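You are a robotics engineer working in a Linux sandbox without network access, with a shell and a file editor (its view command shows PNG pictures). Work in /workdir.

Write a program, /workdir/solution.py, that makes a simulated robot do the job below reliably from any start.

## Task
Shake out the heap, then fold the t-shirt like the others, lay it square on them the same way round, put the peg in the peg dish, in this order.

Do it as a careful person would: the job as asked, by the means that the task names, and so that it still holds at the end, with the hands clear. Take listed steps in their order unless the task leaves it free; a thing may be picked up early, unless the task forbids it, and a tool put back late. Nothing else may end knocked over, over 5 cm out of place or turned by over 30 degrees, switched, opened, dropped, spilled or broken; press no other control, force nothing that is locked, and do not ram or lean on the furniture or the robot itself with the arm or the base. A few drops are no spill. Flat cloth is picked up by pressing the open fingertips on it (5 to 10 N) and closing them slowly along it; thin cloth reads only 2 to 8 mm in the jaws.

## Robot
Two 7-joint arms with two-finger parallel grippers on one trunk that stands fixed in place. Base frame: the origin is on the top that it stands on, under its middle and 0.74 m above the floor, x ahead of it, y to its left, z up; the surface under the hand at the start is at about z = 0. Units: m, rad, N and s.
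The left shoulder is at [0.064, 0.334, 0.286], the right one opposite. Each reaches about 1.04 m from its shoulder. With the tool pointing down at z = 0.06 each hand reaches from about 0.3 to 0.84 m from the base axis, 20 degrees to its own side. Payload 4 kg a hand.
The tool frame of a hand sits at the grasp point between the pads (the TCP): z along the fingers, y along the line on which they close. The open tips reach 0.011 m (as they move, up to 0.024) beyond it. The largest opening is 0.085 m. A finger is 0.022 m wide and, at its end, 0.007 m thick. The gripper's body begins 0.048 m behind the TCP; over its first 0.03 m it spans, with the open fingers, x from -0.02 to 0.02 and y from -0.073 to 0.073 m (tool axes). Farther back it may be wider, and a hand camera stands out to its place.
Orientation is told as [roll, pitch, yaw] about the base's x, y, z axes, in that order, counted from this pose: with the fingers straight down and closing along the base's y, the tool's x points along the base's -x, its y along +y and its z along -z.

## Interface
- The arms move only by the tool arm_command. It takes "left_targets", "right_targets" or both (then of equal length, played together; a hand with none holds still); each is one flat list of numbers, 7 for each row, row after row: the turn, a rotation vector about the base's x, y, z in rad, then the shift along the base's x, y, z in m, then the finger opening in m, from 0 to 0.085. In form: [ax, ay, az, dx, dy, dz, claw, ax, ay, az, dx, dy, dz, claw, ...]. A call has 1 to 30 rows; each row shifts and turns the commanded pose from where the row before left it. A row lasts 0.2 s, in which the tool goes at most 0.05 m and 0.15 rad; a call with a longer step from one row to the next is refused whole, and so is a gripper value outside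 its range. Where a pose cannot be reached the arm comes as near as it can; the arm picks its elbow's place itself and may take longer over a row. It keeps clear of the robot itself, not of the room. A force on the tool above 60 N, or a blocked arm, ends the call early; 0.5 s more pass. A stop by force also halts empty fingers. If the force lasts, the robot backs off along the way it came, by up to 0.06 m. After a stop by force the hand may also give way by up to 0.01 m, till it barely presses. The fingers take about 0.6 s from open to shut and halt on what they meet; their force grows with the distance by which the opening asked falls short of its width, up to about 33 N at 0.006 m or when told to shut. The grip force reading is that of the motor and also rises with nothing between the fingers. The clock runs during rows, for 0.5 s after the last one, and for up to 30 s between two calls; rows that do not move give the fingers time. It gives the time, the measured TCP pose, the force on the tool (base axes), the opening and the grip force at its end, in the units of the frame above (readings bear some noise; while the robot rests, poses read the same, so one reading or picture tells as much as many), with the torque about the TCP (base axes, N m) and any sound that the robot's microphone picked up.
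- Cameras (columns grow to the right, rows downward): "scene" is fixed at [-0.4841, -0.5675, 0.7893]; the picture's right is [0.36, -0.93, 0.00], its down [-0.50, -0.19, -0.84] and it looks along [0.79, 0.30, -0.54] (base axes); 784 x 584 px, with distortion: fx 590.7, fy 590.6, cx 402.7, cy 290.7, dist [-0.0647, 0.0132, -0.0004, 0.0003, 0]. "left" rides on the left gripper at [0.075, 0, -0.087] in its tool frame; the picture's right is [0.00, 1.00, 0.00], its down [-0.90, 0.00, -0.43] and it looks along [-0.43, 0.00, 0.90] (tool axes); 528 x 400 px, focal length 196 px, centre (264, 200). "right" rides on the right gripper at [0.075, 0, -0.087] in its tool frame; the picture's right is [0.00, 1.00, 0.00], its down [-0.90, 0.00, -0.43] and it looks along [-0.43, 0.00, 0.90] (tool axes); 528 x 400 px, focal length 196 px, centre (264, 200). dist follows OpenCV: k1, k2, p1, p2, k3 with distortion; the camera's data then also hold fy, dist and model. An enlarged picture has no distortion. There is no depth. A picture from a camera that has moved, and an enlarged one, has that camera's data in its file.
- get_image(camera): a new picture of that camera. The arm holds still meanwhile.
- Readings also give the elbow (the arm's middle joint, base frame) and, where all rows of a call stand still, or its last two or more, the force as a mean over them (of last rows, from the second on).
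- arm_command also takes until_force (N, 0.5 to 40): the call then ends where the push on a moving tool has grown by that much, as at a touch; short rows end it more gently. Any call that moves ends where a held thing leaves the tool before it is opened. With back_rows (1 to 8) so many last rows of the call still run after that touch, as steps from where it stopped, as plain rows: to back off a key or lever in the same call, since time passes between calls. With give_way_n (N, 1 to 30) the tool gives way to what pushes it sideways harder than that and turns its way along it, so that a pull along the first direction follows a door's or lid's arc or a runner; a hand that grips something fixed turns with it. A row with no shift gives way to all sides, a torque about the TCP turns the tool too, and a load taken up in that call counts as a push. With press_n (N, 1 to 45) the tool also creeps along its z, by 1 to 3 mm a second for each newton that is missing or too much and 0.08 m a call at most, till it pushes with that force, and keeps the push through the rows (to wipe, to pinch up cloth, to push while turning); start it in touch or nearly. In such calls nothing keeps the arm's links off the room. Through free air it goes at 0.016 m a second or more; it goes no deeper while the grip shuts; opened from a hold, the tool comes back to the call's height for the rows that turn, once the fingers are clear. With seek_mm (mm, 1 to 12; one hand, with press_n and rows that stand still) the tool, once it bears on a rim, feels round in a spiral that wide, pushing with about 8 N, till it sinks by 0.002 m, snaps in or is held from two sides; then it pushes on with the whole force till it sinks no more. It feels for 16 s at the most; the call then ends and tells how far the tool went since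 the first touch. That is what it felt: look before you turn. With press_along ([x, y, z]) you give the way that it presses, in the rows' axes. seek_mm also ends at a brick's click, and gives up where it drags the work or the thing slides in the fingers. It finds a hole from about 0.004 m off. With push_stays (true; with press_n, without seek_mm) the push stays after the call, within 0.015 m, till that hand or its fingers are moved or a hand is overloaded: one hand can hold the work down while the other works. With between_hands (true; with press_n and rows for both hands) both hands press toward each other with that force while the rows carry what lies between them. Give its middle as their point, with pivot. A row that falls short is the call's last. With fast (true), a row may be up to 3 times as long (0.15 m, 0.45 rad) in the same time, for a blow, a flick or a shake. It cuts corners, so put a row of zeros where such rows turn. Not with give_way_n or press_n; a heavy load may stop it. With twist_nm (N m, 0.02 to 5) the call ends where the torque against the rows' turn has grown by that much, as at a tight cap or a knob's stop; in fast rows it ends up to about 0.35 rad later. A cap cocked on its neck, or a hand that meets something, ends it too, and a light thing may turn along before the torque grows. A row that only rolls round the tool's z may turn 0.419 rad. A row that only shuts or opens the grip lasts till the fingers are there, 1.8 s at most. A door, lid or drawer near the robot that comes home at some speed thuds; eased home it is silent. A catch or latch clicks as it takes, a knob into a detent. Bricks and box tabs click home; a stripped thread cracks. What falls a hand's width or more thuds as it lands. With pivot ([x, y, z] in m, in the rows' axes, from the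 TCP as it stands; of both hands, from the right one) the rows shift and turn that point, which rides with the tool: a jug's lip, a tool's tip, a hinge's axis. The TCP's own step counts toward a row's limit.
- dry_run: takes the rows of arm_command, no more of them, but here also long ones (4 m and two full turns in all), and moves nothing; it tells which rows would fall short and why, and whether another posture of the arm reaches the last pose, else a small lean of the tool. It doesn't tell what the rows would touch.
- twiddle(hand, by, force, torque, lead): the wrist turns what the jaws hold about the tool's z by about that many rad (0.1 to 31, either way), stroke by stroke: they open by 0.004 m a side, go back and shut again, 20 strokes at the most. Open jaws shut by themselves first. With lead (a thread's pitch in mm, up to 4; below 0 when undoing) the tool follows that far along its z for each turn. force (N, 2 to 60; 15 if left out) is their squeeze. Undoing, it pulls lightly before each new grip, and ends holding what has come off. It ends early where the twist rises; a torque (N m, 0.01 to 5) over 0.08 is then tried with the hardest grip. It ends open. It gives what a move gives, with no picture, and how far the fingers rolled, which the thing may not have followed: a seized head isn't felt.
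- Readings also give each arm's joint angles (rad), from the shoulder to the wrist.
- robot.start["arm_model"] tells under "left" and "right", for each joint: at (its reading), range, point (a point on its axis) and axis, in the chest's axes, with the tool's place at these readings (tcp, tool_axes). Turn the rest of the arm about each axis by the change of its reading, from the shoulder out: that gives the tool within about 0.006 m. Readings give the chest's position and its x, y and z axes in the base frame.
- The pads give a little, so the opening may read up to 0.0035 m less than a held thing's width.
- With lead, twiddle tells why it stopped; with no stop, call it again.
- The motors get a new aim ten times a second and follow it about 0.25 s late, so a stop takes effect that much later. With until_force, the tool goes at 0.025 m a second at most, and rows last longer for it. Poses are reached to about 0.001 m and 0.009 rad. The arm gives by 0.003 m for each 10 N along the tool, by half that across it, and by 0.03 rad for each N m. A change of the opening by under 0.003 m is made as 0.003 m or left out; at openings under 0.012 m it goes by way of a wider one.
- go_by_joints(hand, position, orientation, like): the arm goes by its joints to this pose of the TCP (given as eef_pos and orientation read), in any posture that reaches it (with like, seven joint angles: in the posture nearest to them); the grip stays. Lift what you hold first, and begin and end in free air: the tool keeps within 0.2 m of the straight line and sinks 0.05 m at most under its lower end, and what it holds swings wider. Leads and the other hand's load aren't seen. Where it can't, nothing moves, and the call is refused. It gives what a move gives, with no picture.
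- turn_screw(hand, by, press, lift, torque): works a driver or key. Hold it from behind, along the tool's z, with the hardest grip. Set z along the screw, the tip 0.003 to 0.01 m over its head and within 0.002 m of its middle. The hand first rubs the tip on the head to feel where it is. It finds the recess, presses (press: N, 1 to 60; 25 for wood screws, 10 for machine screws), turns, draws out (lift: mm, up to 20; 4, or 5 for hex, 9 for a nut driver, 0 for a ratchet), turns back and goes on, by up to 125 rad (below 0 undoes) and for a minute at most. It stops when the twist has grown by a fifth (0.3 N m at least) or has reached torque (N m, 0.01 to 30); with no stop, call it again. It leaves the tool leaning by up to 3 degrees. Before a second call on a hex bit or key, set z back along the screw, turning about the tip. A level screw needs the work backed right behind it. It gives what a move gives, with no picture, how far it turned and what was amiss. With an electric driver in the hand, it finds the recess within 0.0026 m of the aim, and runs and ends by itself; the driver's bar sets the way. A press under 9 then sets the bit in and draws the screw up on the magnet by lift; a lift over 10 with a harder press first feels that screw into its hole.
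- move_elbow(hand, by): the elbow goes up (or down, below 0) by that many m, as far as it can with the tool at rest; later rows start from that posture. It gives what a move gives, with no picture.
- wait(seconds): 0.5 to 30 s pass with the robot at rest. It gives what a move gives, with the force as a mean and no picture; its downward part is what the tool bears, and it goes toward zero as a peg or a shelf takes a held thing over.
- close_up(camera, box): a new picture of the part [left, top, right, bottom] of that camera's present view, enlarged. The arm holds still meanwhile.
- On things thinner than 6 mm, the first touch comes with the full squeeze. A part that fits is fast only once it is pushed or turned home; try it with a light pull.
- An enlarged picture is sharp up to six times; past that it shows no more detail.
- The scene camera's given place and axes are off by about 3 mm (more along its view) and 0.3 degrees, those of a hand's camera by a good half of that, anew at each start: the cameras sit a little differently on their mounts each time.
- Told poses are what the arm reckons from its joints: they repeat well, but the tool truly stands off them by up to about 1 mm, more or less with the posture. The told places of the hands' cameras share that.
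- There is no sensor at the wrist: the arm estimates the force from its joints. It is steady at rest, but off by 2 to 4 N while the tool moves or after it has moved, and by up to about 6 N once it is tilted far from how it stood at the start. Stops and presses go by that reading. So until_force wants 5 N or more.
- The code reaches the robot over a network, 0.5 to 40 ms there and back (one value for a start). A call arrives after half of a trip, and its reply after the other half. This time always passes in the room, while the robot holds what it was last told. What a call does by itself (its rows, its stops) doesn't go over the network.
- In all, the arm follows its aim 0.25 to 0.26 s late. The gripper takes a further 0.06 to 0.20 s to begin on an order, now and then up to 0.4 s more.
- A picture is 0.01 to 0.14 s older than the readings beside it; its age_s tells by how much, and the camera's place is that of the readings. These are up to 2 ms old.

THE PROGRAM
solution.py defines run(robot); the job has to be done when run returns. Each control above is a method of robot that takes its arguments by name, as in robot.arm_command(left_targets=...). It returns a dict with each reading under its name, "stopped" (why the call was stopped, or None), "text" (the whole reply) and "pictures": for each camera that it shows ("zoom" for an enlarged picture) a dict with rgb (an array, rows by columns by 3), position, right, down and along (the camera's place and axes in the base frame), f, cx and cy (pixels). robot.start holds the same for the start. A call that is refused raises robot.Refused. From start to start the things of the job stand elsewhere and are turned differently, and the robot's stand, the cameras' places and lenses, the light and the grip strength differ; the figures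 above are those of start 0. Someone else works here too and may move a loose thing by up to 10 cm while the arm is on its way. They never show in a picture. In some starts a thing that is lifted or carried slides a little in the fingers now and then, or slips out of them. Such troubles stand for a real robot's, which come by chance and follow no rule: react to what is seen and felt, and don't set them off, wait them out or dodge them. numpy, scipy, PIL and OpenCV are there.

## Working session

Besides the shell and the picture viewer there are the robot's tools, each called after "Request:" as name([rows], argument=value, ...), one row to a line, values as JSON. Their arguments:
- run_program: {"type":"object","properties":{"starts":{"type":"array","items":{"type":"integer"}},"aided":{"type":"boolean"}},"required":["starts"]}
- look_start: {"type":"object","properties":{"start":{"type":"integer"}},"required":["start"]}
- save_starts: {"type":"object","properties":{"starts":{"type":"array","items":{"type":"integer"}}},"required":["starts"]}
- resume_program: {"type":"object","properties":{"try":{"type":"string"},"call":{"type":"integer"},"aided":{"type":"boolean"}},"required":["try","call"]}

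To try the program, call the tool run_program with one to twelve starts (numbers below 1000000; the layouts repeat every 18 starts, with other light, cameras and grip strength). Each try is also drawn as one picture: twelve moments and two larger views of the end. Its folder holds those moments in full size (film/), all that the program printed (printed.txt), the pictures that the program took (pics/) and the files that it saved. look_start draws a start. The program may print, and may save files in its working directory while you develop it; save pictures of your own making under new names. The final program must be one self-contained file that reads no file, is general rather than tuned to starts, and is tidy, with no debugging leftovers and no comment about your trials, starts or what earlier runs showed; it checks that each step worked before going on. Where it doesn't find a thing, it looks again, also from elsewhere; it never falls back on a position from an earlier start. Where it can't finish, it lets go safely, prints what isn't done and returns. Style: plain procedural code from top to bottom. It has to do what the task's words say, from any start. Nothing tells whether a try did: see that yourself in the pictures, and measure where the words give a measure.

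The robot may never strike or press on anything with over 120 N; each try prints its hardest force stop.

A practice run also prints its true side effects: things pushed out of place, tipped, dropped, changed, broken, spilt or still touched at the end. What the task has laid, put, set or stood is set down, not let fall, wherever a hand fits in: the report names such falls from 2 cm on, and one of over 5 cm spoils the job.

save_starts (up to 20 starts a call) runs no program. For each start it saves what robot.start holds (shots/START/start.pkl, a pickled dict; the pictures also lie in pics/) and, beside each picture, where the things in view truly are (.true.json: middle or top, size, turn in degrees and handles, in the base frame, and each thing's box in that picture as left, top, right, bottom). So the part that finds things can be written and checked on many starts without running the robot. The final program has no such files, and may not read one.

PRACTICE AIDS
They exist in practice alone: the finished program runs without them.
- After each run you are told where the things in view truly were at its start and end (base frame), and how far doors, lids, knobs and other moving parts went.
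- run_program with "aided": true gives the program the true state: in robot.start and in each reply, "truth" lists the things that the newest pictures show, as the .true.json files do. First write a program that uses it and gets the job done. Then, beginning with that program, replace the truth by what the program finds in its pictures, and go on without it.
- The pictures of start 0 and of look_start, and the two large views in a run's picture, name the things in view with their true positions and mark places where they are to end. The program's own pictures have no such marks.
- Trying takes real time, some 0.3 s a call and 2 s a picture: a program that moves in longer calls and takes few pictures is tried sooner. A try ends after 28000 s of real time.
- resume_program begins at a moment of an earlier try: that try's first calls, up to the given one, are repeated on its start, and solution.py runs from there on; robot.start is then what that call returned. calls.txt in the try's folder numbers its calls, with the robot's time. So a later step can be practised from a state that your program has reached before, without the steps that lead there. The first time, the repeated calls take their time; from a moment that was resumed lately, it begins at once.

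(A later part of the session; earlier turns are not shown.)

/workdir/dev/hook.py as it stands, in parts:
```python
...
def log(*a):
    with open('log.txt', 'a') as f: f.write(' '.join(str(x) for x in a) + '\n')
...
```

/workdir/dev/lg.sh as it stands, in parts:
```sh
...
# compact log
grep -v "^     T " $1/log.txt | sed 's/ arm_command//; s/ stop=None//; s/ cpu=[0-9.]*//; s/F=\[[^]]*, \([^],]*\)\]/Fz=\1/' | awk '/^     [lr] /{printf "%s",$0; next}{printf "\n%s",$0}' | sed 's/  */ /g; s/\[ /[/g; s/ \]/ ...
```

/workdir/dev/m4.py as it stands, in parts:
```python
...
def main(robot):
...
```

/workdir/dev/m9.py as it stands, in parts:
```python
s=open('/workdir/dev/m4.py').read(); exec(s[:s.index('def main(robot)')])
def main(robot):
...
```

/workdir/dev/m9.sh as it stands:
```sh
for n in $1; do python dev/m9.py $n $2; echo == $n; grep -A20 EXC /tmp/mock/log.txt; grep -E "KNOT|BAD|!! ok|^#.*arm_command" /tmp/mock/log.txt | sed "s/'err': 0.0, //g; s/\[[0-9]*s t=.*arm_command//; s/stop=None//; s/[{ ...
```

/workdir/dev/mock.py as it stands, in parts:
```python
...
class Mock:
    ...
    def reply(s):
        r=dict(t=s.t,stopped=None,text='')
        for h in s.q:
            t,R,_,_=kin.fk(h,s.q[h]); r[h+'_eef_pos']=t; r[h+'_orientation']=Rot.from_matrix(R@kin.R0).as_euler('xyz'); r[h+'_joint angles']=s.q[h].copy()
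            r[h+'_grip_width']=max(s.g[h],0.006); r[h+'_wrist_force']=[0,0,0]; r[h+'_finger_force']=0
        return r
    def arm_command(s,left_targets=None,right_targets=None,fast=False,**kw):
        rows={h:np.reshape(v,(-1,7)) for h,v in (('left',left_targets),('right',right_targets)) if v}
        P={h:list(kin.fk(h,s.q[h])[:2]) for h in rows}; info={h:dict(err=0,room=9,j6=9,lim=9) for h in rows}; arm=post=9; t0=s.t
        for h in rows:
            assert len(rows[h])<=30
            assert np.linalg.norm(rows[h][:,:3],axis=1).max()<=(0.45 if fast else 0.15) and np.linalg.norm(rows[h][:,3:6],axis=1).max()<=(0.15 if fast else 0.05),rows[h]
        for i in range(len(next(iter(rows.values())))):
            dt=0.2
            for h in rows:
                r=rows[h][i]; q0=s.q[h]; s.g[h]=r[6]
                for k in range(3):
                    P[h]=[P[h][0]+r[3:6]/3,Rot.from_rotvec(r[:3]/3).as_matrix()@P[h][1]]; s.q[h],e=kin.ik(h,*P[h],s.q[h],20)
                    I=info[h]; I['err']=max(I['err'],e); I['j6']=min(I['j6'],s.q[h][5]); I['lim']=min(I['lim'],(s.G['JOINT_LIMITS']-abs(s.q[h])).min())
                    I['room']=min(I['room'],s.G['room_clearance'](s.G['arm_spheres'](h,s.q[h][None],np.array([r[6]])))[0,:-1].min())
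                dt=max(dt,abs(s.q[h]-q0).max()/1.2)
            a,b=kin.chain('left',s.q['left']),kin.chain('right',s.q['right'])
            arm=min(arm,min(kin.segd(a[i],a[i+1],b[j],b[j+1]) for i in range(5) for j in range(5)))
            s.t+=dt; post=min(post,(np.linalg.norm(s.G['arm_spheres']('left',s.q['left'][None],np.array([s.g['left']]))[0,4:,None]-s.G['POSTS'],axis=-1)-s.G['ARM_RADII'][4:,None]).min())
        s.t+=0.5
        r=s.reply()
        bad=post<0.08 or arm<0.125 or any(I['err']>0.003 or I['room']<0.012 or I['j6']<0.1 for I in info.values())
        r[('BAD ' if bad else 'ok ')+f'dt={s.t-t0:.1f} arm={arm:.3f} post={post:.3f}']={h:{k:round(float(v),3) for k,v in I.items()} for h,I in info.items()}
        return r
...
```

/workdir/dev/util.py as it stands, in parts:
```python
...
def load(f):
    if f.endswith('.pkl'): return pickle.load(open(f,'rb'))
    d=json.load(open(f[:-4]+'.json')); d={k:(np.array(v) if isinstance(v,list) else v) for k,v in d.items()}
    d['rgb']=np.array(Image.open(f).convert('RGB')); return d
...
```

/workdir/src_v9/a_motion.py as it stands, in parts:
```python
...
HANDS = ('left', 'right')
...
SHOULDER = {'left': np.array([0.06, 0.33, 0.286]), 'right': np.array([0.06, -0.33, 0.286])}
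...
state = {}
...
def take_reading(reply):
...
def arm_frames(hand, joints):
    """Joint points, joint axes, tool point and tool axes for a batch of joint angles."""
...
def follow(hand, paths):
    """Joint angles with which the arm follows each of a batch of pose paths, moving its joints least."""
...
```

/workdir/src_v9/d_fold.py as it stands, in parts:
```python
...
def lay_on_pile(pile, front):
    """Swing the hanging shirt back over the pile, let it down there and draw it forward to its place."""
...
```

```bash
cd /workdir; python dev/t15.py; for r in 033_start90 034_start115 034_start114 035_start127 035_start135 035_start122 035_start143 035_start142; do echo == $r; grep -A2 -E "arm_command.*(lay_on_pile|lift_folded)" runs/$r/log.txt | grep -v '^--' | sed -e 's/F=.* w=/w=/' -e 's/ f=.*//' -e 's/\[[0-9]*s t=/[/' -e 's/cpu=[0-9.]*//' -e 's/keep_at>stack_shirt>//' | tr -d '\n' | sed 's/#/\n#/g' | sed 's/  */ /g' | sed 's/arm_command //' | sed -n 3,8p | cut -c1-200; grep -E "placed|PLACED" runs/$r/log.txt; done
```

```text
== 033_start90
#64 [162.6 ] lift_folded>pinch rows=9 stop=None l [ 0.36 -0.19 0.034] o=[ 0.16 -0.19] w=0.0065 r [ 0.544 -0.171 0.034] o=[-0.13 -0.02] w=0.0081
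#65 [165.9 ] lift_folded rows=10 stop=None l [ 0.357 -0.294 0.371] o=[ 0.39 -0.3 ] w=0.0059 r [ 0.47 -0.458 0.373] o=[-0.01 0.04] w=0.0077
#67 [169.5 ] lay_on_pile rows=10 stop=None l [ 0.122 -0.552 0.385] o=[-0.44 -0.81] w=0.0059 r [ 0.108 -0.754 0.4 ] o=[-0.05 -0.08] w=0.0077
#69 [172.4 ] lay_on_pile rows=8 stop=None l [ 0.182 -0.553 0.119] o=[-0.43 -0.74] w=0.0056 r [ 0.168 -0.758 0.131] o=[-0.04 0.08] w=0.0077
#71 [173.8 ] lay_on_pile rows=4 stop=None l [ 0.252 -0.557 0.079] o=[-0.12 -0.72] w=0.0056 r [ 0.246 -0.76 0.086] o=[-0. 0.06] w=0.0077
#74 [176.9 ] lay_on_pile>sweep_off>sweep_off rows=8 stop=None l [ 0.252 -0.496 0.127] o=[-0.1 -0.7] w=0.0295 r [ 0.245 -0.786 0.135] o=[0.01 0.06] w=0.0295
PLACED [ 0.002  0.355 -0.144  0.156] [0.196 0.075]
== 034_start115
#66 [176.7 ] lift_folded>pinch rows=9 stop=None l [ 0.37 -0.188 0.032] o=[ 0.16 -0.18] w=0.0084 r [ 0.556 -0.172 0.032] o=[-0.13 -0.02] w=0.0084
#67 [179.3 ] lift_folded rows=10 stop=None l [ 0.356 -0.292 0.371] o=[ 0.39 -0.3 ] w=0.0076 r [ 0.47 -0.457 0.376] o=[-0.01 0.04] w=0.0076
#69 [182.8 ] lay_on_pile rows=10 stop=None l [ 0.129 -0.535 0.388] o=[-0.44 -0.79] w=0.0076 r [ 0.118 -0.741 0.399] o=[-0.06 -0.07] w=0.0076
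#71 [186.2 ] lay_on_pile rows=8 stop=None l [ 0.186 -0.54 0.119] o=[-0.44 -0.7 ] w=0.0076 r [ 0.174 -0.746 0.13 ] o=[-0.06 0.1 ] w=0.0076
#73 [187.7 ] lay_on_pile rows=4 stop=None l [ 0.264 -0.541 0.079] o=[-0.13 -0.69] w=0.0076 r [ 0.258 -0.746 0.086] o=[0. 0.07] w=0.0076
#75 [190.6 ] lay_on_pile>sweep_off rows=8 stop=None l [ 0.266 -0.48 0.129] o=[-0.09 -0.67] w=0.0305 r [ 0.259 -0.772 0.134] o=[-0. 0.06] w=0.0297
SEE placed [-0.004 -0.014] extent [-0.003  0.    -0.16   0.135] 6.7e-05
== 034_start114
#91 [252.3 ] lift_folded>pinch rows=9 stop=None l [ 0.374 -0.083 0.032] o=[ 0.15 -0.11] w=0.0076 r [ 0.561 -0.077 0.032] o=[-0.12 0.01] w=0.0083
#92 [255.4 ] lift_folded rows=9 stop=None l [ 0.359 -0.195 0.373] o=[ 0.39 -0.26] w=0.0072 r [ 0.474 -0.361 0.375] o=[-0.05 0.04] w=0.0079
#94 [258.2 ] lay_on_pile rows=10 stop=None l [ 0.151 -0.465 0.387] o=[-0.6 -0.64] w=0.0068 r [ 0.134 -0.668 0.4 ] o=[-0.11 0.04] w=0.0076
#96 [261.7 ] lay_on_pile rows=8 stop=None l [ 0.212 -0.469 0.119] o=[-0.64 -0.58] w=0.0065 r [ 0.192 -0.674 0.129] o=[-0.07 0.21] w=0.0076
#98 [263.2 ] lay_on_pile rows=3 stop=None l [ 0.265 -0.471 0.083] o=[-0.21 -0.49] w=0.0065 r [ 0.254 -0.673 0.086] o=[-0. 0.13] w=0.0076
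#100 [266.3 ] lay_on_pile>sweep_off rows=9 stop=None l [ 0.268 -0.411 0.131] o=[-0.21 -0.46] w=0.0302 r [ 0.254 -0.7 0.136] o=[0.01 0.12] w=0.0295
SEE placed [-0.007  0.001] extent [ 0.003 -0.008 -0.146  0.145] 0.0018299999999999998
== 035_start127
#114 [322.9 ] lift_folded>pinch rows=9 stop=None l [ 0.369 -0.07 0.031] o=[ 0.15 -0.08] w=0.0081 r [ 0.557 -0.061 0.034] o=[-0.14 0.04] w=0.0078
#115 [325.8 ] lift_folded rows=10 stop=None l [ 0.357 -0.178 0.372] o=[ 0.39 -0.25] w=0.0078 r [ 0.471 -0.343 0.372] o=[-0.05 0.05] w=0.007
#117 [328.9 ] lay_on_pile rows=10 stop=None l [ 0.143 -0.469 0.384] o=[-0.7 -0.63] w=0.0078 r [ 0.121 -0.678 0.398] o=[0.32 0.25] w=0.0067
#119 [332.1 ] lay_on_pile rows=8 stop=None l [ 0.204 -0.47 0.115] o=[-0.68 -0.6 ] w=0.007 r [ 0.179 -0.677 0.127] o=[0.41 0.23] w=0.0067
#121 [333.5 ] lay_on_pile rows=3 stop=None l [ 0.269 -0.472 0.083] o=[-0.26 -0.52] w=0.007 r [ 0.255 -0.676 0.085] o=[0.24 0.16] w=0.0067
#123 [335.8 ] lay_on_pile>sweep_off rows=8 stop=None l [ 0.27 -0.411 0.132] o=[-0.26 -0.49] w=0.03 r [ 0.255 -0.703 0.134] o=[0.27 0.13] w=0.03
SEE placed [-0.007 -0.01 ] extent [-0.005 -0.006 -0.168  0.134] 0.00292
== 035_start135
#98 [267.5 ] lift_folded>pinch rows=9 stop=None l [ 0.329 -0.201 0.032] o=[ 0.15 -0.22] w=0.0087 r [ 0.502 -0.184 0.031] o=[-0.05 -0.74] w=0.0075
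#99 [270.2 ] lift_folded rows=10 stop=None l [ 0.361 -0.312 0.371] o=[ 0.4 -0.32] w=0.0081 r [ 0.467 -0.468 0.376] o=[0.01 0.05] w=0.0072
#101 [273.2 ] lay_on_pile rows=11 stop=None l [ 0.044 -0.548 0.381] o=[-0.67 -0.72] w=0.0081 r [ 0.026 -0.733 0.399] o=[ 0.21 -0.24] w=0.0072
#103 [276.0 ] lay_on_pile rows=10 stop=None l [ 0.098 -0.548 0.113] o=[-0.65 -0.7 ] w=0.0081 r [ 0.087 -0.736 0.129] o=[ 0.28 -0.07] w=0.0072
#105 [278.4 ] lay_on_pile rows=4 stop=None l [ 0.181 -0.546 0.077] o=[-0.28 -0.67] w=0.0081 r [ 0.172 -0.736 0.086] o=[0.13 0.02] w=0.0072
#107 [281.3 ] lay_on_pile>sweep_off rows=8 stop=None l [ 0.179 -0.486 0.127] o=[-0.39 -0.61] w=0.0299 r [ 0.173 -0.762 0.135] o=[0.13 0.01] w=0.0299
SEE placed [-0.018 -0.015] extent [-0.011 -0.008 -0.169  0.132] 0.0007419999999999999
== 035_start122
#85 [230.7 ] lift_folded>pinch rows=9 stop=None l [ 0.362 -0.193 0.032] o=[ 0.15 -0.2 ] w=0.0096 r [ 0.55 -0.176 0.035] o=[-0.07 -0.59] w=0.0084
#86 [233.3 ] lift_folded rows=10 stop=None l [ 0.359 -0.297 0.371] o=[ 0.38 -0.3 ] w=0.0084 r [ 0.471 -0.465 0.373] o=[-0.01 0.04] w=0.0072
#88 [237.1 ] lay_on_pile rows=10 stop=None l [ 0.076 -0.542 0.385] o=[-0.58 -0.75] w=0.008 r [ 0.067 -0.745 0.398] o=[ 0.21 -0.17] w=0.0068
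#90 [240.4 ] lay_on_pile rows=8 stop=None l [ 0.135 -0.54 0.118] o=[-0.55 -0.68] w=0.0076 r [ 0.122 -0.746 0.129] o=[0.28 0.03] w=0.0068
#92 [241.9 ] lay_on_pile rows=4 stop=None l [ 0.209 -0.538 0.079] o=[-0.21 -0.64] w=0.0076 r [ 0.208 -0.744 0.086] o=[0.09 0.06] w=0.0068
#94 [244.9 ] lay_on_pile>sweep_off rows=8 stop=None l [ 0.207 -0.478 0.129] o=[-0.23 -0.62] w=0.0296 r [ 0.21 -0.771 0.136] o=[0.08 0.06] w=0.0296
SEE placed [-0.016  0.002] extent [-0.004 -0.008 -0.15   0.153] 4.9999999999999996e-06
== 035_start143
#84 [218.8 ] lift_folded>pinch rows=9 stop=None l [ 0.312 -0.213 0.032] o=[ 0.15 -0.2 ] w=0.0084 r [ 0.5 -0.207 0.031] o=[-0.08 -0.72] w=0.0084
#85 [222.2 ] lift_folded rows=10 stop=None l [ 0.355 -0.325 0.372] o=[ 0.39 -0.32] w=0.0076 r [ 0.471 -0.488 0.375] o=[0.03 0.04] w=0.008
#87 [226.1 ] lay_on_pile rows=10 stop=None l [ 0.037 -0.542 0.381] o=[-0.71 -0.68] w=0.0076 r [ 0.03 -0.741 0.399] o=[ 0.21 -0.21] w=0.008
#89 [231.7 ] lay_on_pile rows=8 stop=None l [ 0.043 -0.542 0.231] o=[-0.72 -0.66] w=0.0076 r [ 0.042 -0.739 0.16 ] o=[ 0.21 -0.08] w=0.008
== 035_start142
#107 [284.9 ] lift_folded>pinch rows=9 stop=None l [ 0.308 -0.194 0.033] o=[ 0.15 -0.19] w=0.0085 r [ 0.497 -0.176 0.031] o=[-0.05 -0.68] w=0.0085
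#108 [287.5 ] lift_folded rows=10 stop=None l [ 0.356 -0.298 0.369] o=[ 0.4 -0.31] w=0.0078 r [ 0.471 -0.466 0.376] o=[0.02 0.05] w=0.0067
#110 [290.5 ] lay_on_pile rows=10 stop=None l [ 0.027 -0.548 0.381] o=[-0.69 -0.7 ] w=0.0078 r [ 0.026 -0.747 0.399] o=[ 0.2 -0.23] w=0.0063
#112 [293.0 ] lay_on_pile rows=10 stop=None l [ 0.033 -0.547 0.217] o=[-0.71 -0.67] w=0.0078 r [ 0.04 -0.749 0.159] o=[ 0.19 -0.1 ] w=0.0067
```

View /workdir/v/a.png

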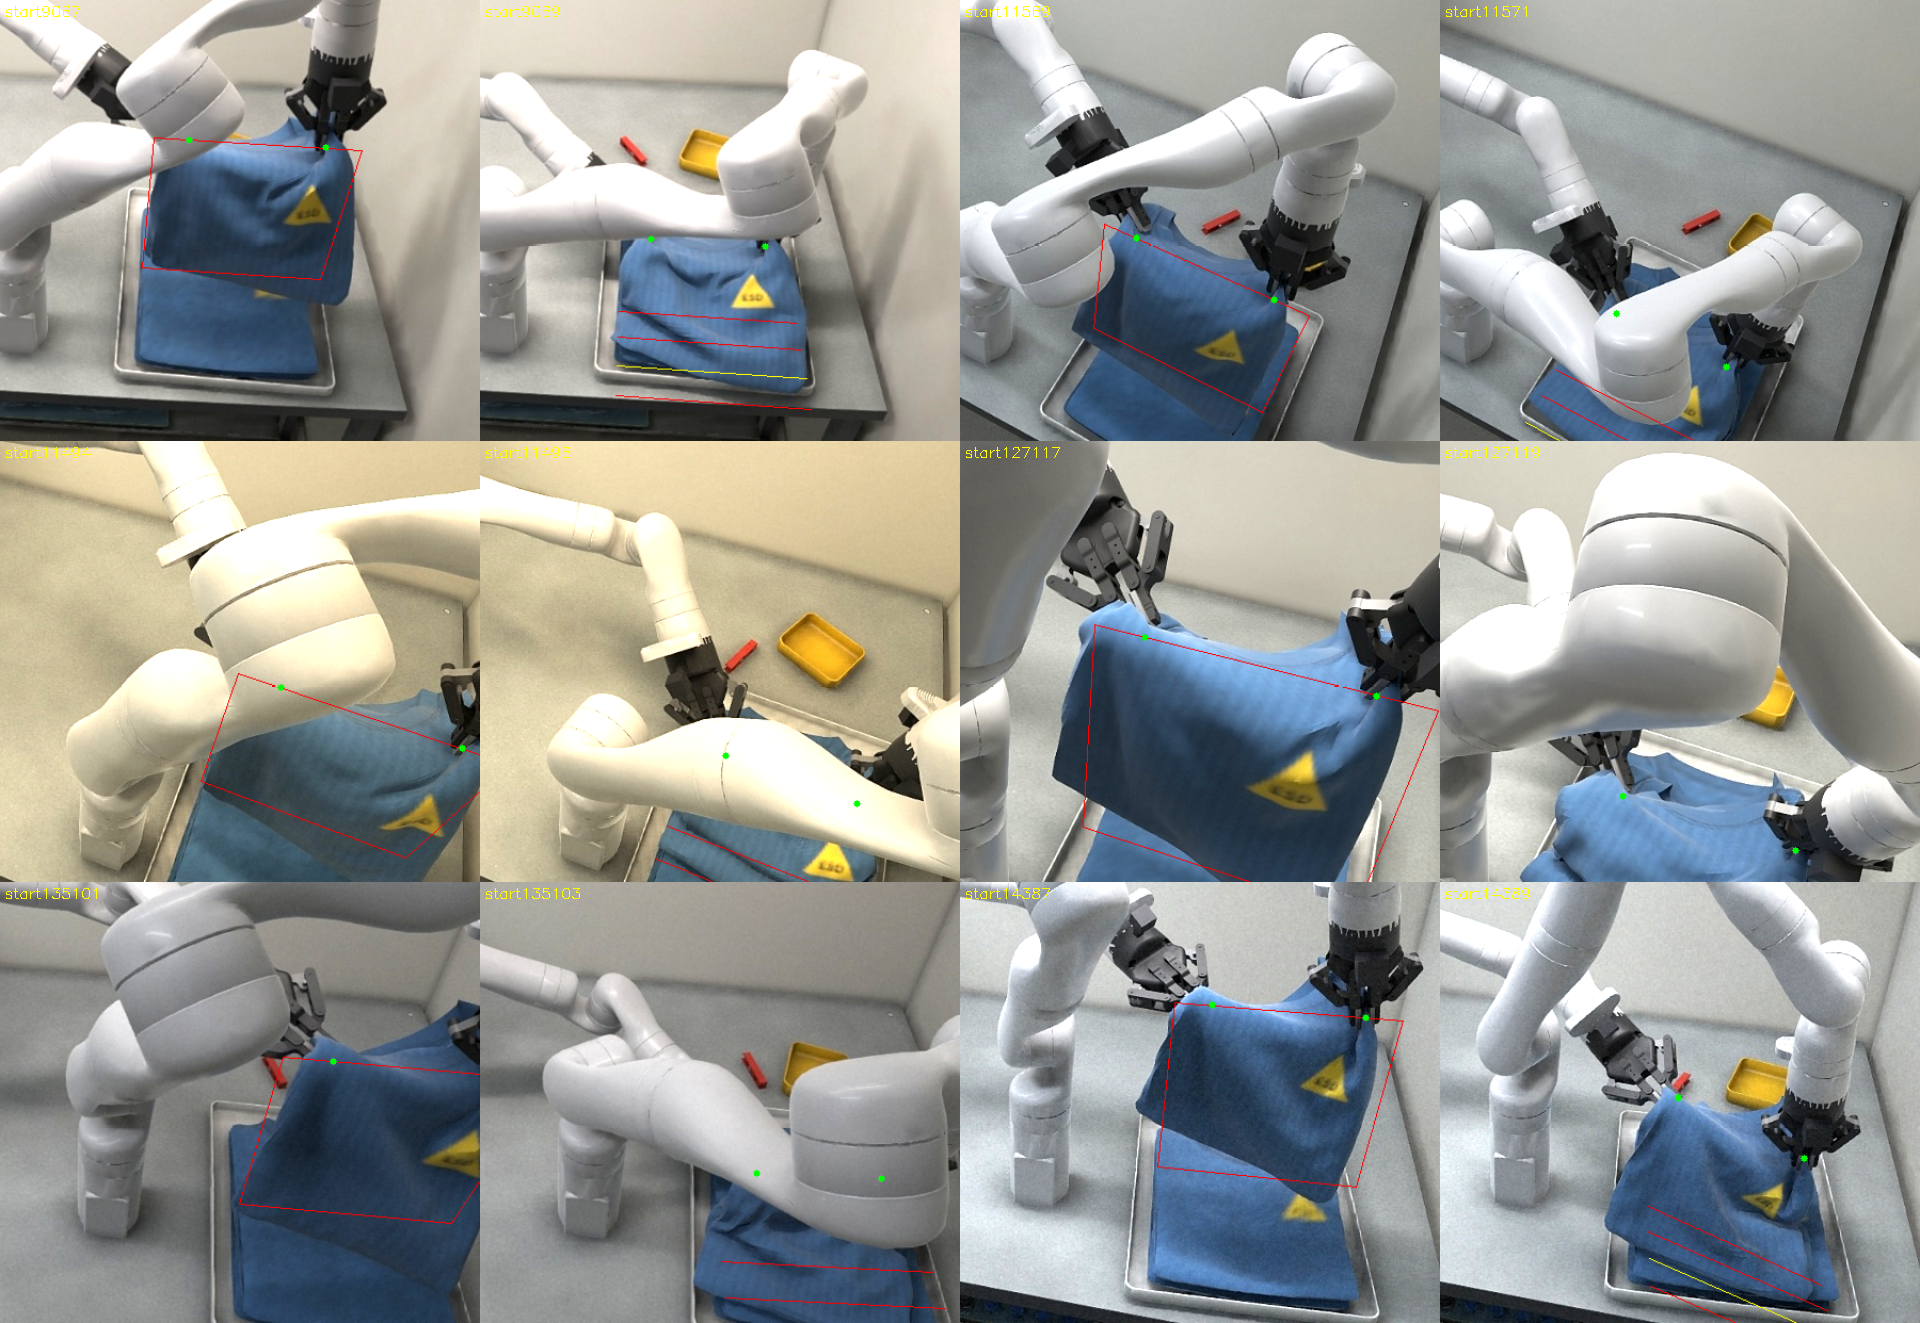

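```bash
cd /workdir; cat dev/m4.py | head -60; cat dev/mock.py 2>/dev/null | head -70; grep -A3 -E "^#(7[5-9]|8[0-9]) " runs/035_start143/log.txt | cut -c1-260 | head -70
```

```text
import sys,os; sys.path.insert(0,'/workdir/dev'); from mock import *
os.makedirs('/tmp/mock',exist_ok=True); os.chdir('/tmp/mock'); os.system('rm -f *')
src=''.join(open('/workdir/'+f).read() for f in ('src/a_motion.py','src/b_vision.py','src/c_unfold.py','src/d_fold.py','src/f_job.py','dev/hook.py'))
src=src.replace("raise Setback(f'the {hand} arm has no clear way')","c=room_clearance(bodies[hand]); i=np.unravel_index(c.argmin(),c.shape); log('BAD noway',hand,c.min(),i,c.shape,bodies[hand][i])")
src=src.replace("raise Setback('the arms would meet')","log('BAD meet',gaps.min(),np.unravel_index(gaps.argmin(),gaps.shape),where())")
src=src.replace("    counts = np.maximum(longest(slice(0, 3)) / (0.2","""    if len(sys.argv)>2 and re.search(sys.argv[2],where()):
        for hand in wishes:
            q=follow(hand,np.concatenate([np.linspace(knots[hand][i],knots[hand][i+1],9)[1:] for i in range(len(samples))])[None])[0][7::8]
            for k,qq in zip(knots[hand][1:],q): log('KNOT',hand[0],k[:6].round(2),qq.round(2))
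    counts = np.maximum(longest(slice(0, 3)) / (0.2""")
exec(src)
n=START=int(sys.argv[1])
def attempt(f,*a):
    try: return f(*a)
    except Setback as e: log('BAD setback',e); let_go(*HANDS)
def find_pile(p): state['tray']=state['corner']-[0.36,0.925]; return True
find_room_corner=(lambda f: lambda p: f(p) if p else np.array([0.64,0.43]))(find_room_corner)
def shirt_mask(p,z=0): return np.hypot(PLAN_X-TIP[0],PLAN_Y-TIP[1])<0.03

PILES={0:(0.35,-0.671,-3),1:(0.352,-0.581,-2),2:(0.359,-0.612,2),3:(0.37,-0.685,-3),5:(0.35,-0.59,4),6:(0.345,-0.585,-3),8:(0.358,-0.554,2),14:(0.30,-0.645,0),17:(0.225,-0.633,7.7),9:(0.25,-0.639,4.7),10:(0.239,-0.65,2.5),12:(0.252,-0.649,-2),16:(0.25,-0.658,2.5)}
def main(robot):
    begin(robot); overview(); A=np.array; wall,edge=state['corner']; far=min(wall-0.08,0.61)
    if 'R' in os.environ.get('DO','RT'):
        attempt(lay_open,A([far-0.005,shelf_edge()+0.085]),A([far-0.3,shelf_edge()-0.42]),0.58,0.04); overview()
    if 'T' in os.environ.get('DO','RT'):
        ax=(A([min(wall-0.085,0.6)-0.16,shelf_edge()-0.26]),A([0,-1.0]))
        attempt(lift_folded,ax,on_table(ax,[[0.085,-0.147],[0.085,0.147]]))
        x,y,t=PILES[n]; t=np.radians(t); pile=(A([x,y]),A([-np.cos(t),-np.sin(t)]))
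        attempt(lay_on_pile,pile,0.0); view_tray(); view_tray(0.26)
run(Mock(n,globals()))
import sys; sys.path.insert(0,'/workdir/dev')
import kin, numpy as np, pickle, time
from scipy.spatial.transform import Rotation as Rot
class Mock:
    Refused=RuntimeError
    def __init__(s,n,G):
        s.start=pickle.load(open(f'/workdir/shots/{n}/start.pkl','rb')); s.G=G; s.t=0
        s.q={h:np.array(s.start[h+'_joint angles']) for h in ('left','right')}; s.g={h:0.085 for h in s.q}; s.worst=9
    def reply(s):
        r=dict(t=s.t,stopped=None,text='')
        for h in s.q:
            t,R,_,_=kin.fk(h,s.q[h]); r[h+'_eef_pos']=t; r[h+'_orientation']=Rot.from_matrix(R@kin.R0).as_euler('xyz'); r[h+'_joint angles']=s.q[h].copy()
            r[h+'_grip_width']=max(s.g[h],0.006); r[h+'_wrist_force']=[0,0,0]; r[h+'_finger_force']=0
        return r
    def arm_command(s,left_targets=None,right_targets=None,fast=False,**kw):
        rows={h:np.reshape(v,(-1,7)) for h,v in (('left',left_targets),('right',right_targets)) if v}
        P={h:list(kin.fk(h,s.q[h])[:2]) for h in rows}; info={h:dict(err=0,room=9,j6=9,lim=9) for h in rows}; arm=post=9; t0=s.t
        for h in rows:
            assert len(rows[h])<=30
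            assert np.linalg.norm(rows[h][:,:3],axis=1).max()<=(0.45 if fast else 0.15) and np.linalg.norm(rows[h][:,3:6],axis=1).max()<=(0.15 if fast else 0.05),rows[h]
        for i in range(len(next(iter(rows.values())))):
            dt=0.2
            for h in rows:
                r=rows[h][i]; q0=s.q[h]; s.g[h]=r[6]
                for k in range(3):
                    P[h]=[P[h][0]+r[3:6]/3,Rot.from_rotvec(r[:3]/3).as_matrix()@P[h][1]]; s.q[h],e=kin.ik(h,*P[h],s.q[h],20)
                    I=info[h]; I['err']=max(I['err'],e); I['j6']=min(I['j6'],s.q[h][5]); I['lim']=min(I['lim'],(s.G['JOINT_LIMITS']-abs(s.q[h])).min())
                    I['room']=min(I['room'],s.G['room_clearance'](s.G['arm_spheres'](h,s.q[h][None],np.array([r[6]])))[0,:-1].min())
                dt=max(dt,abs(s.q[h]-q0).max()/1.2)
            a,b=kin.chain('left',s.q['left']),kin.chain('right',s.q['right'])
            arm=min(arm,min(kin.segd(a[i],a[i+1],b[j],b[j+1]) for i in range(5) for j in range(5)))
            s.t+=dt; post=min(post,(np.linalg.norm(s.G['arm_spheres']('left',s.q['left'][None],np.array([s.g['left']]))[0,4:,None]-s.G['POSTS'],axis=-1)-s.G['ARM_RADII'][4:,None]).min())
        s.t+=0.5
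        r=s.reply()
        bad=post<0.08 or arm<0.125 or any(I['err']>0.003 or I['room']<0.012 or I['j6']<0.1 for I in info.values())
        r[('BAD ' if bad else 'ok ')+f'dt={s.t-t0:.1f} arm={arm:.3f} post={post:.3f}']={h:{k:round(float(v),3) for k,v in I.items()} for h,I in info.items()}
        return r
    def go_by_joints(s,hand,position,orientation,like):
        T=Rot.from_euler('xyz',orientation).as_matrix()@kin.R0; q,e=kin.ik(hand,np.array(position),T,like); d=abs(q-s.q[hand]).max(); s.t+=d/1.0+0.5; sp=s.G['arm_spheres'](hand,np.linspace(s.q[hand],q,15),np.full(15,0.085)); c=s.G['room_clearance'](sp).min(); s.q[hand]=q
        r=s.reply(); r[f'ok swing {d:.2f} e={e:.3f} room={c:.3f} q={q.round(1)} tcpx={sp[:,-1,0].max():.2f} low={sp[:,-1,2].min():.2f}']=''; return r
    def move_elbow(s,hand,by):
        t,R,_,_=kin.fk(hand,s.q[hand]); E=lambda q:s.G['arm_frames'](hand,q[None])[0][0,3]; z=E(s.q[hand])[2]+by; q0=s.q[hand].copy()
        for i in range(300):
            P,A,tcp,_=s.G['arm_frames'](hand,s.q[hand][None]); J=np.c_[np.cross(A[0],tcp-P[0]),A[0]].T; n=np.linalg.svd(J)[2][-1]*0.02
            if (E(s.q[hand]+n)[2]-E(s.q[hand]-n)[2])*by<0: n=-n
            q=kin.ik(hand,t,R,s.q[hand]+n,10)[0]
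            if (E(q)[2]-z)*by>0 or (abs(q)>s.G['JOINT_LIMITS']-0.02).any(): break
            s.q[hand]=q
        r=s.reply(); r[f'ok elbow {E(q0).round(2)} -> {E(s.q[hand]).round(2)} {s.q[hand].round(2)}']=''; return r
    def get_image(s,camera): return dict(s.reply(),pictures={camera:{}})
    def close_up(s,camera,box): return dict(s.reply(),pictures={'zoom':{}})
#75 [4392s t=0.0 cpu=0.00] get_image keep_at>stack_shirt>advance>look>overview>photograph 
     T {'centre': [0.412, -0.306, 0.017], 'top_z': 0.046, 'own_corners': [[0.366, -0.216, 0.002], [0.456, -0.171, 0.009], [0.398, -0.231, 0.03], [0.46, -0.252, 0.029]], 'lies_open': 0.27, 'neck': [0.4, -0.152, 0.002]}
#76 [4393s t=0.0 cpu=0.02] close_up keep_at>stack_shirt>advance>look>enlarge 
     T {'centre': [0.412, -0.306, 0.017], 'top_z': 0.046, 'own_corners': [[0.366, -0.216, 0.002], [0.456, -0.171, 0.009], [0.398, -0.231, 0.03], [0.46, -0.252, 0.029]], 'lies_open': 0.27, 'neck': [0.4, -0.152, 0.002]}
SEE area 0.091 collar (array([ 0.397, -0.126]), array([ 0.156, -0.988]))
SEE logo [0.181 0.083] shape (array([ 0.4  , -0.125]), array([ 0.03, -1.  ])) 0.3443942833124233 0.008792862331088558
--
#77 [4399s t=205.1 cpu=0.11] arm_command keep_at>stack_shirt>view_tray rows=6 stop=None 
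     l [0.19  0.061 0.38 ] o=[-0.22  0.25] F=[-0.2, 0.0, 0.7] w=0.0851 f=0.1 q=[ 1.6   0.23  0.72  1.46 -0.16  1.84  0.25] 
     r [ 0.021 -0.655  0.42 ] o=[ 0.08 -0.05] F=[1.3, 1.7, -1.3] w=0.0851 f=0.0 q=[ 0.11 -0.5   1.2   1.52  0.42  1.7   1.14]
#78 [4400s t=0.0 cpu=0.00] get_image keep_at>stack_shirt>view_tray>photograph 
     T {'centre': [0.412, -0.306, 0.017], 'top_z': 0.046, 'own_corners': [[0.366, -0.216, 0.002], [0.456, -0.171, 0.009], [0.398, -0.231, 0.03], [0.46, -0.252, 0.029]], 'lies_open': 0.27, 'neck': [0.4, -0.152, 0.002]}
PILE (array([ 0.24 , -0.633]), array([-0.996, -0.085])) 0.35264978118685325
#79 [4406s t=208.0 cpu=0.13] arm_command keep_at>stack_shirt>advance>look>overview rows=7 stop=None 
     l [0.19  0.059 0.38 ] o=[-0.26  0.23] F=[-0.1, 2.4, -0.4] w=0.0851 f=0.1 q=[ 1.57  0.23  0.72  1.47 -0.2   1.85  0.29] 
     r [ 0.331 -0.155  0.499] o=[0.14 0.03] F=[0.1, -0.3, -1.0] w=0.0851 f=0.1 q=[-0.01 -0.03 -0.6   1.27  0.04  1.76 -0.57]
#80 [4407s t=0.0 cpu=0.00] get_image keep_at>stack_shirt>advance>look>overview>photograph 
     T {'centre': [0.412, -0.306, 0.017], 'top_z': 0.046, 'own_corners': [[0.366, -0.216, 0.002], [0.456, -0.171, 0.009], [0.398, -0.231, 0.03], [0.46, -0.252, 0.029]], 'lies_open': 0.27, 'neck': [0.4, -0.152, 0.002]}
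#81 [4408s t=0.0 cpu=0.02] close_up keep_at>stack_shirt>advance>look>enlarge 
     T {'centre': [0.412, -0.306, 0.017], 'top_z': 0.046, 'own_corners': [[0.366, -0.216, 0.002], [0.456, -0.171, 0.009], [0.398, -0.231, 0.03], [0.46, -0.252, 0.029]], 'lies_open': 0.27, 'neck': [0.4, -0.152, 0.002]}
SEE area 0.091 collar (array([ 0.398, -0.126]), array([ 0.157, -0.988]))
SEE logo [0.18  0.083] shape (array([ 0.4  , -0.125]), array([ 0.031, -1.   ])) 0.34313541600460706 0.008758518970301027
--
#82 [4415s t=212.1 cpu=0.05] go_by_joints keep_at>stack_shirt>lift_folded>take_posture rows=0 stop=None 
     r [ 0.462 -0.236  0.28 ] o=[0. 0.] F=[0.6, 0.3, 0.4] w=0.0851 f=0.1 q=[-0.59  0.84 -1.65  1.6   0.84  1.61  0.55]
#83 [4451s t=215.3 cpu=0.10] arm_command keep_at>stack_shirt>lift_folded>pinch rows=10 stop=None 
     l [ 0.287 -0.214  0.025] o=[ 0.15 -0.2 ] F=[-2.2, 3.7, 10.4] w=0.0612 f=2.8 q=[ 1.57  0.91  0.61  1.62 -0.78  0.59  0.95] 
     r [ 0.522 -0.207  0.025] o=[-0.08 -0.72] F=[-1.2, -1.0, 11.5] w=0.0616 f=3.3 q=[ 0.27  1.29 -0.78  1.23  1.14  1.78  0.38]
#84 [4557s t=218.8 cpu=0.00] arm_command keep_at>stack_shirt>lift_folded>pinch rows=9 stop=None 
     l [ 0.312 -0.213  0.032] o=[ 0.15 -0.2 ] F=[1.3, 5.1, 6.8] w=0.0084 f=22.1 q=[ 1.52  0.91  0.6   1.59 -0.76  0.61  0.97] 
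     r [ 0.5   -0.207  0.031] o=[-0.08 -0.72] F=[0.2, 2.5, 11.6] w=0.0084 f=21.7 q=[ 0.27  1.25 -0.78  1.32  1.11  1.75  0.3 ]
#85 [4658s t=222.2 cpu=0.07] arm_command keep_at>stack_shirt>lift_folded rows=10 stop=None 
     l [ 0.355 -0.325  0.372] o=[ 0.39 -0.32] F=[0.8, 1.2, -1.4] w=0.0076 f=21.5 q=[ 1.52  0.74  0.71  0.8  -0.28  1.22  1.47] 
     r [ 0.471 -0.488  0.375] o=[0.03 0.04] F=[-0.7, 1.4, -0.7] w=0.008 f=20.1 q=[-1.11  0.6  -1.35  1.26  0.55  1.67  0.5 ]
#87 [4773s t=226.1 cpu=0.18] arm_command keep_at>stack_shirt>lay_on_pile rows=10 stop=None 
     l [ 0.037 -0.542  0.381] o=[-0.71 -0.68] F=[-5.6, 1.0, -4.1] w=0.0076 f=21.9 q=[ 1.18  1.14 -0.39  0.58 -1.11  0.97  2.  ] 
     r [ 0.03  -0.741  0.399] o=[ 0.21 -0.21] F=[0.7, 1.4, 0.1] w=0.008 f=20.2 q=[-2.76  0.69 -1.84  1.47  0.61  1.53  1.13]
#89 [4892s t=231.7 cpu=0.24] arm_command keep_at>stack_shirt>lay_on_pile rows=8 stop=None 
     l [ 0.043 -0.542  0.231] o=[-0.72 -0.66] F=[-3.1, -6.1, -11.3] w=0.0076 f=22.0 q=[ 1.14  1.34 -0.49  0.64 -1.08  0.93  2.47] 
     r [ 0.042 -0.739  0.16 ] o=[ 0.21 -0.08] F=[-2.0, 6.9, 5.7] w=0.008 f=20.9 q=[-2.07  0.42 -0.37  1.92 -0.11  0.78  1.89]
     !! left hand out of reach, approached as far as the arm can row 7 (row 7: the arm would meet the other arm; short by 0.11 m and 0.035 rad)
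```

```bash
cd /workdir; cat > dev/t16.py <<'EOF'
import sys,os; sys.path.insert(0,'/workdir/dev')
sys.argv=[sys.argv[0],'0']+['xxx']+sys.argv[1:]
s=open('/workdir/dev/m4.py').read(); exec(s[:s.index('def main(robot)')])
CASES={115:('034_start115',67),114:('034_start114',92),127:('035_start127',115),135:('035_start135',99),122:('035_start122',86),143:('035_start143',85),142:('035_start142',108)}
for c in map(int,sys.argv[3:]):
    f,k=CASES[c]; L=open(f'/workdir/runs/{f}/log.txt').read()
    blk=L[L.index(f'#{k} ['):]; qs=re.findall(r'q=\[([^\]]*)\]',blk)[:2]
    m=Mock(0,globals())
    st=pickle.load(open(f'/workdir/runs/{f}/s{k+1:03d}.st','rb')); state.update(st,robot=m)
    for h,q in zip(HANDS,qs):
        m.q[h]=np.array(q.split(),float); m.g[h]=0
    take_reading(m.reply())
    pile=eval(re.findall(r'PILE (\(.*\))',L[:L.index(f'#{k} [')])[-1].replace('array','np.array'))
    inner=play
    def play2(p):
        if any(np.linalg.norm(np.diff(v[:,:3],axis=0),axis=1).max()>0.1 for v in p.values()):
            for h in HANDS:
                dense=np.concatenate([np.linspace(a,b,5)[1:] for a,b in zip(np.r_[[state[h]],p[h][:-1]],p[h])])
                Q=follow(h,dense[None])[0]; q=Q[3::4]; d=np.diff(np.r_[[state['reply'][h+'_joint angles']],q],axis=0)
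                _,_,tcp,tool=arm_frames(h,Q); ends=np.stack([tcp+tool@np.array([0.085,y,-0.1]) for y in (-0.04,0,0.04)],1)
                gap=np.linalg.norm(ends[...,:2]-SHOULDER['right'][:2],axis=-1)[ends[...,2]<0.36].min() if h=='left' else 0
                sys.stdout.write(f"{c} {h[0]} {(100*abs(d).max(1)).astype(int)} j{''.join(map(str,abs(d).argmax(1)+1))} st={np.linalg.norm(np.diff(np.r_[[state[h]],p[h]][:,:3],axis=0),axis=1).max():.3f} {state[h][3:6].round(2)} {p[h][1,3:6].round(2)} {p[h][-2,3:6].round(2)} x={p[h][-3,0]:.3f} gap={gap:.3f}\n")
        inner(p)
    globals()['play']=play2
    try: lay_on_pile(pile,0.0)
    except Setback as e: sys.stdout.write(f'{c} {e}\n')
    globals()['play']=inner
EOF
python dev/t16.py 115 114 127 122 135 143 142
```

```text
115 l [18 21  0 15 12 15 11  3] j77477227 st=0.127 [-0.55 -0.98  0.02] [-0.12 -1.22 -0.01] [-0.58 -0.8  -0.02] x=0.134 gap=0.101
115 r [19 18  0 18 19 20 19  8] j11161426 st=0.130 [-0.06 -0.06  3.12] [ 0.32 -0.04  3.13] [-0.06  0.09  3.13] x=0.119 gap=0.000
114 l [18 21  0 15 12 14 17  7] j77777224 st=0.129 [-0.73 -0.78  0.  ] [-0.3  -1.09 -0.02] [-0.8  -0.64 -0.02] x=0.156 gap=0.097
114 r [21 20  0 22 19 21 26 11] j11561466 st=0.130 [-0.11  0.05  3.11] [0.29 0.05 3.12] [-0.11  0.21  3.11] x=0.138 gap=0.000
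127 l [22 25  0 15 12 13 19  9] j77577224 st=0.129 [-0.91 -0.82  0.07] [-0.47 -1.17  0.01] [-0.92 -0.71  0.  ] x=0.149 gap=0.099
127 r [28 32  7 29 24 31 35 14] j66266666 st=0.130 [0.32 0.26 3.17] [0.64 0.16 3.15] [0.33 0.23 3.14] x=0.125 gap=0.000
122 l [23 24  0  8 10 13 17  4] j77671223 st=0.128 [-0.76 -0.98  0.17] [-0.36 -1.19  0.05] [-0.75 -0.87  0.04] x=0.080 gap=0.087
122 r [18 23  1 22 21 17 21  8] j66611331 st=0.130 [ 0.22 -0.17  3.18] [ 0.58 -0.08  3.19] [ 0.22 -0.02  3.18] x=0.068 gap=0.000
135 l [14 16 17  0  8 10 14 19  5] j777733224 st=0.129 [-0.94 -1.01  0.31] [-0.59 -1.11  0.13] [-0.94 -0.93  0.03] x=0.046 gap=0.094
135 r [11 13 16  0 24 19 20 25  9] j766611331 st=0.130 [ 0.21 -0.24  3.17] [ 0.45 -0.19  3.18] [ 0.21 -0.1   3.17] x=0.030 gap=0.000
143 l [26 25  0  9 11 14 19  4] j77711221 st=0.129 [-1.03 -0.98  0.37] [-0.61 -1.17  0.1 ] [-1.01 -0.92  0.09] x=0.040 gap=0.087
143 r [17 23  1 23 18 20 24  9] j76611331 st=0.130 [ 0.22 -0.23  3.23] [ 0.57 -0.14  3.24] [ 0.22 -0.1   3.22] x=0.034 gap=0.000
142 l [15 17  0  9 11 15 18  4] j77733221 st=0.129 [-0.99 -1.    0.35] [-0.49 -1.08  0.12] [-0.98 -0.91  0.11] x=0.031 gap=0.098
142 r [19 23  1 22 19 19 23  9] j76611331 st=0.130 [ 0.2  -0.23  3.25] [ 0.55 -0.13  3.26] [ 0.2  -0.09  3.25] x=0.030 gap=0.000
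```

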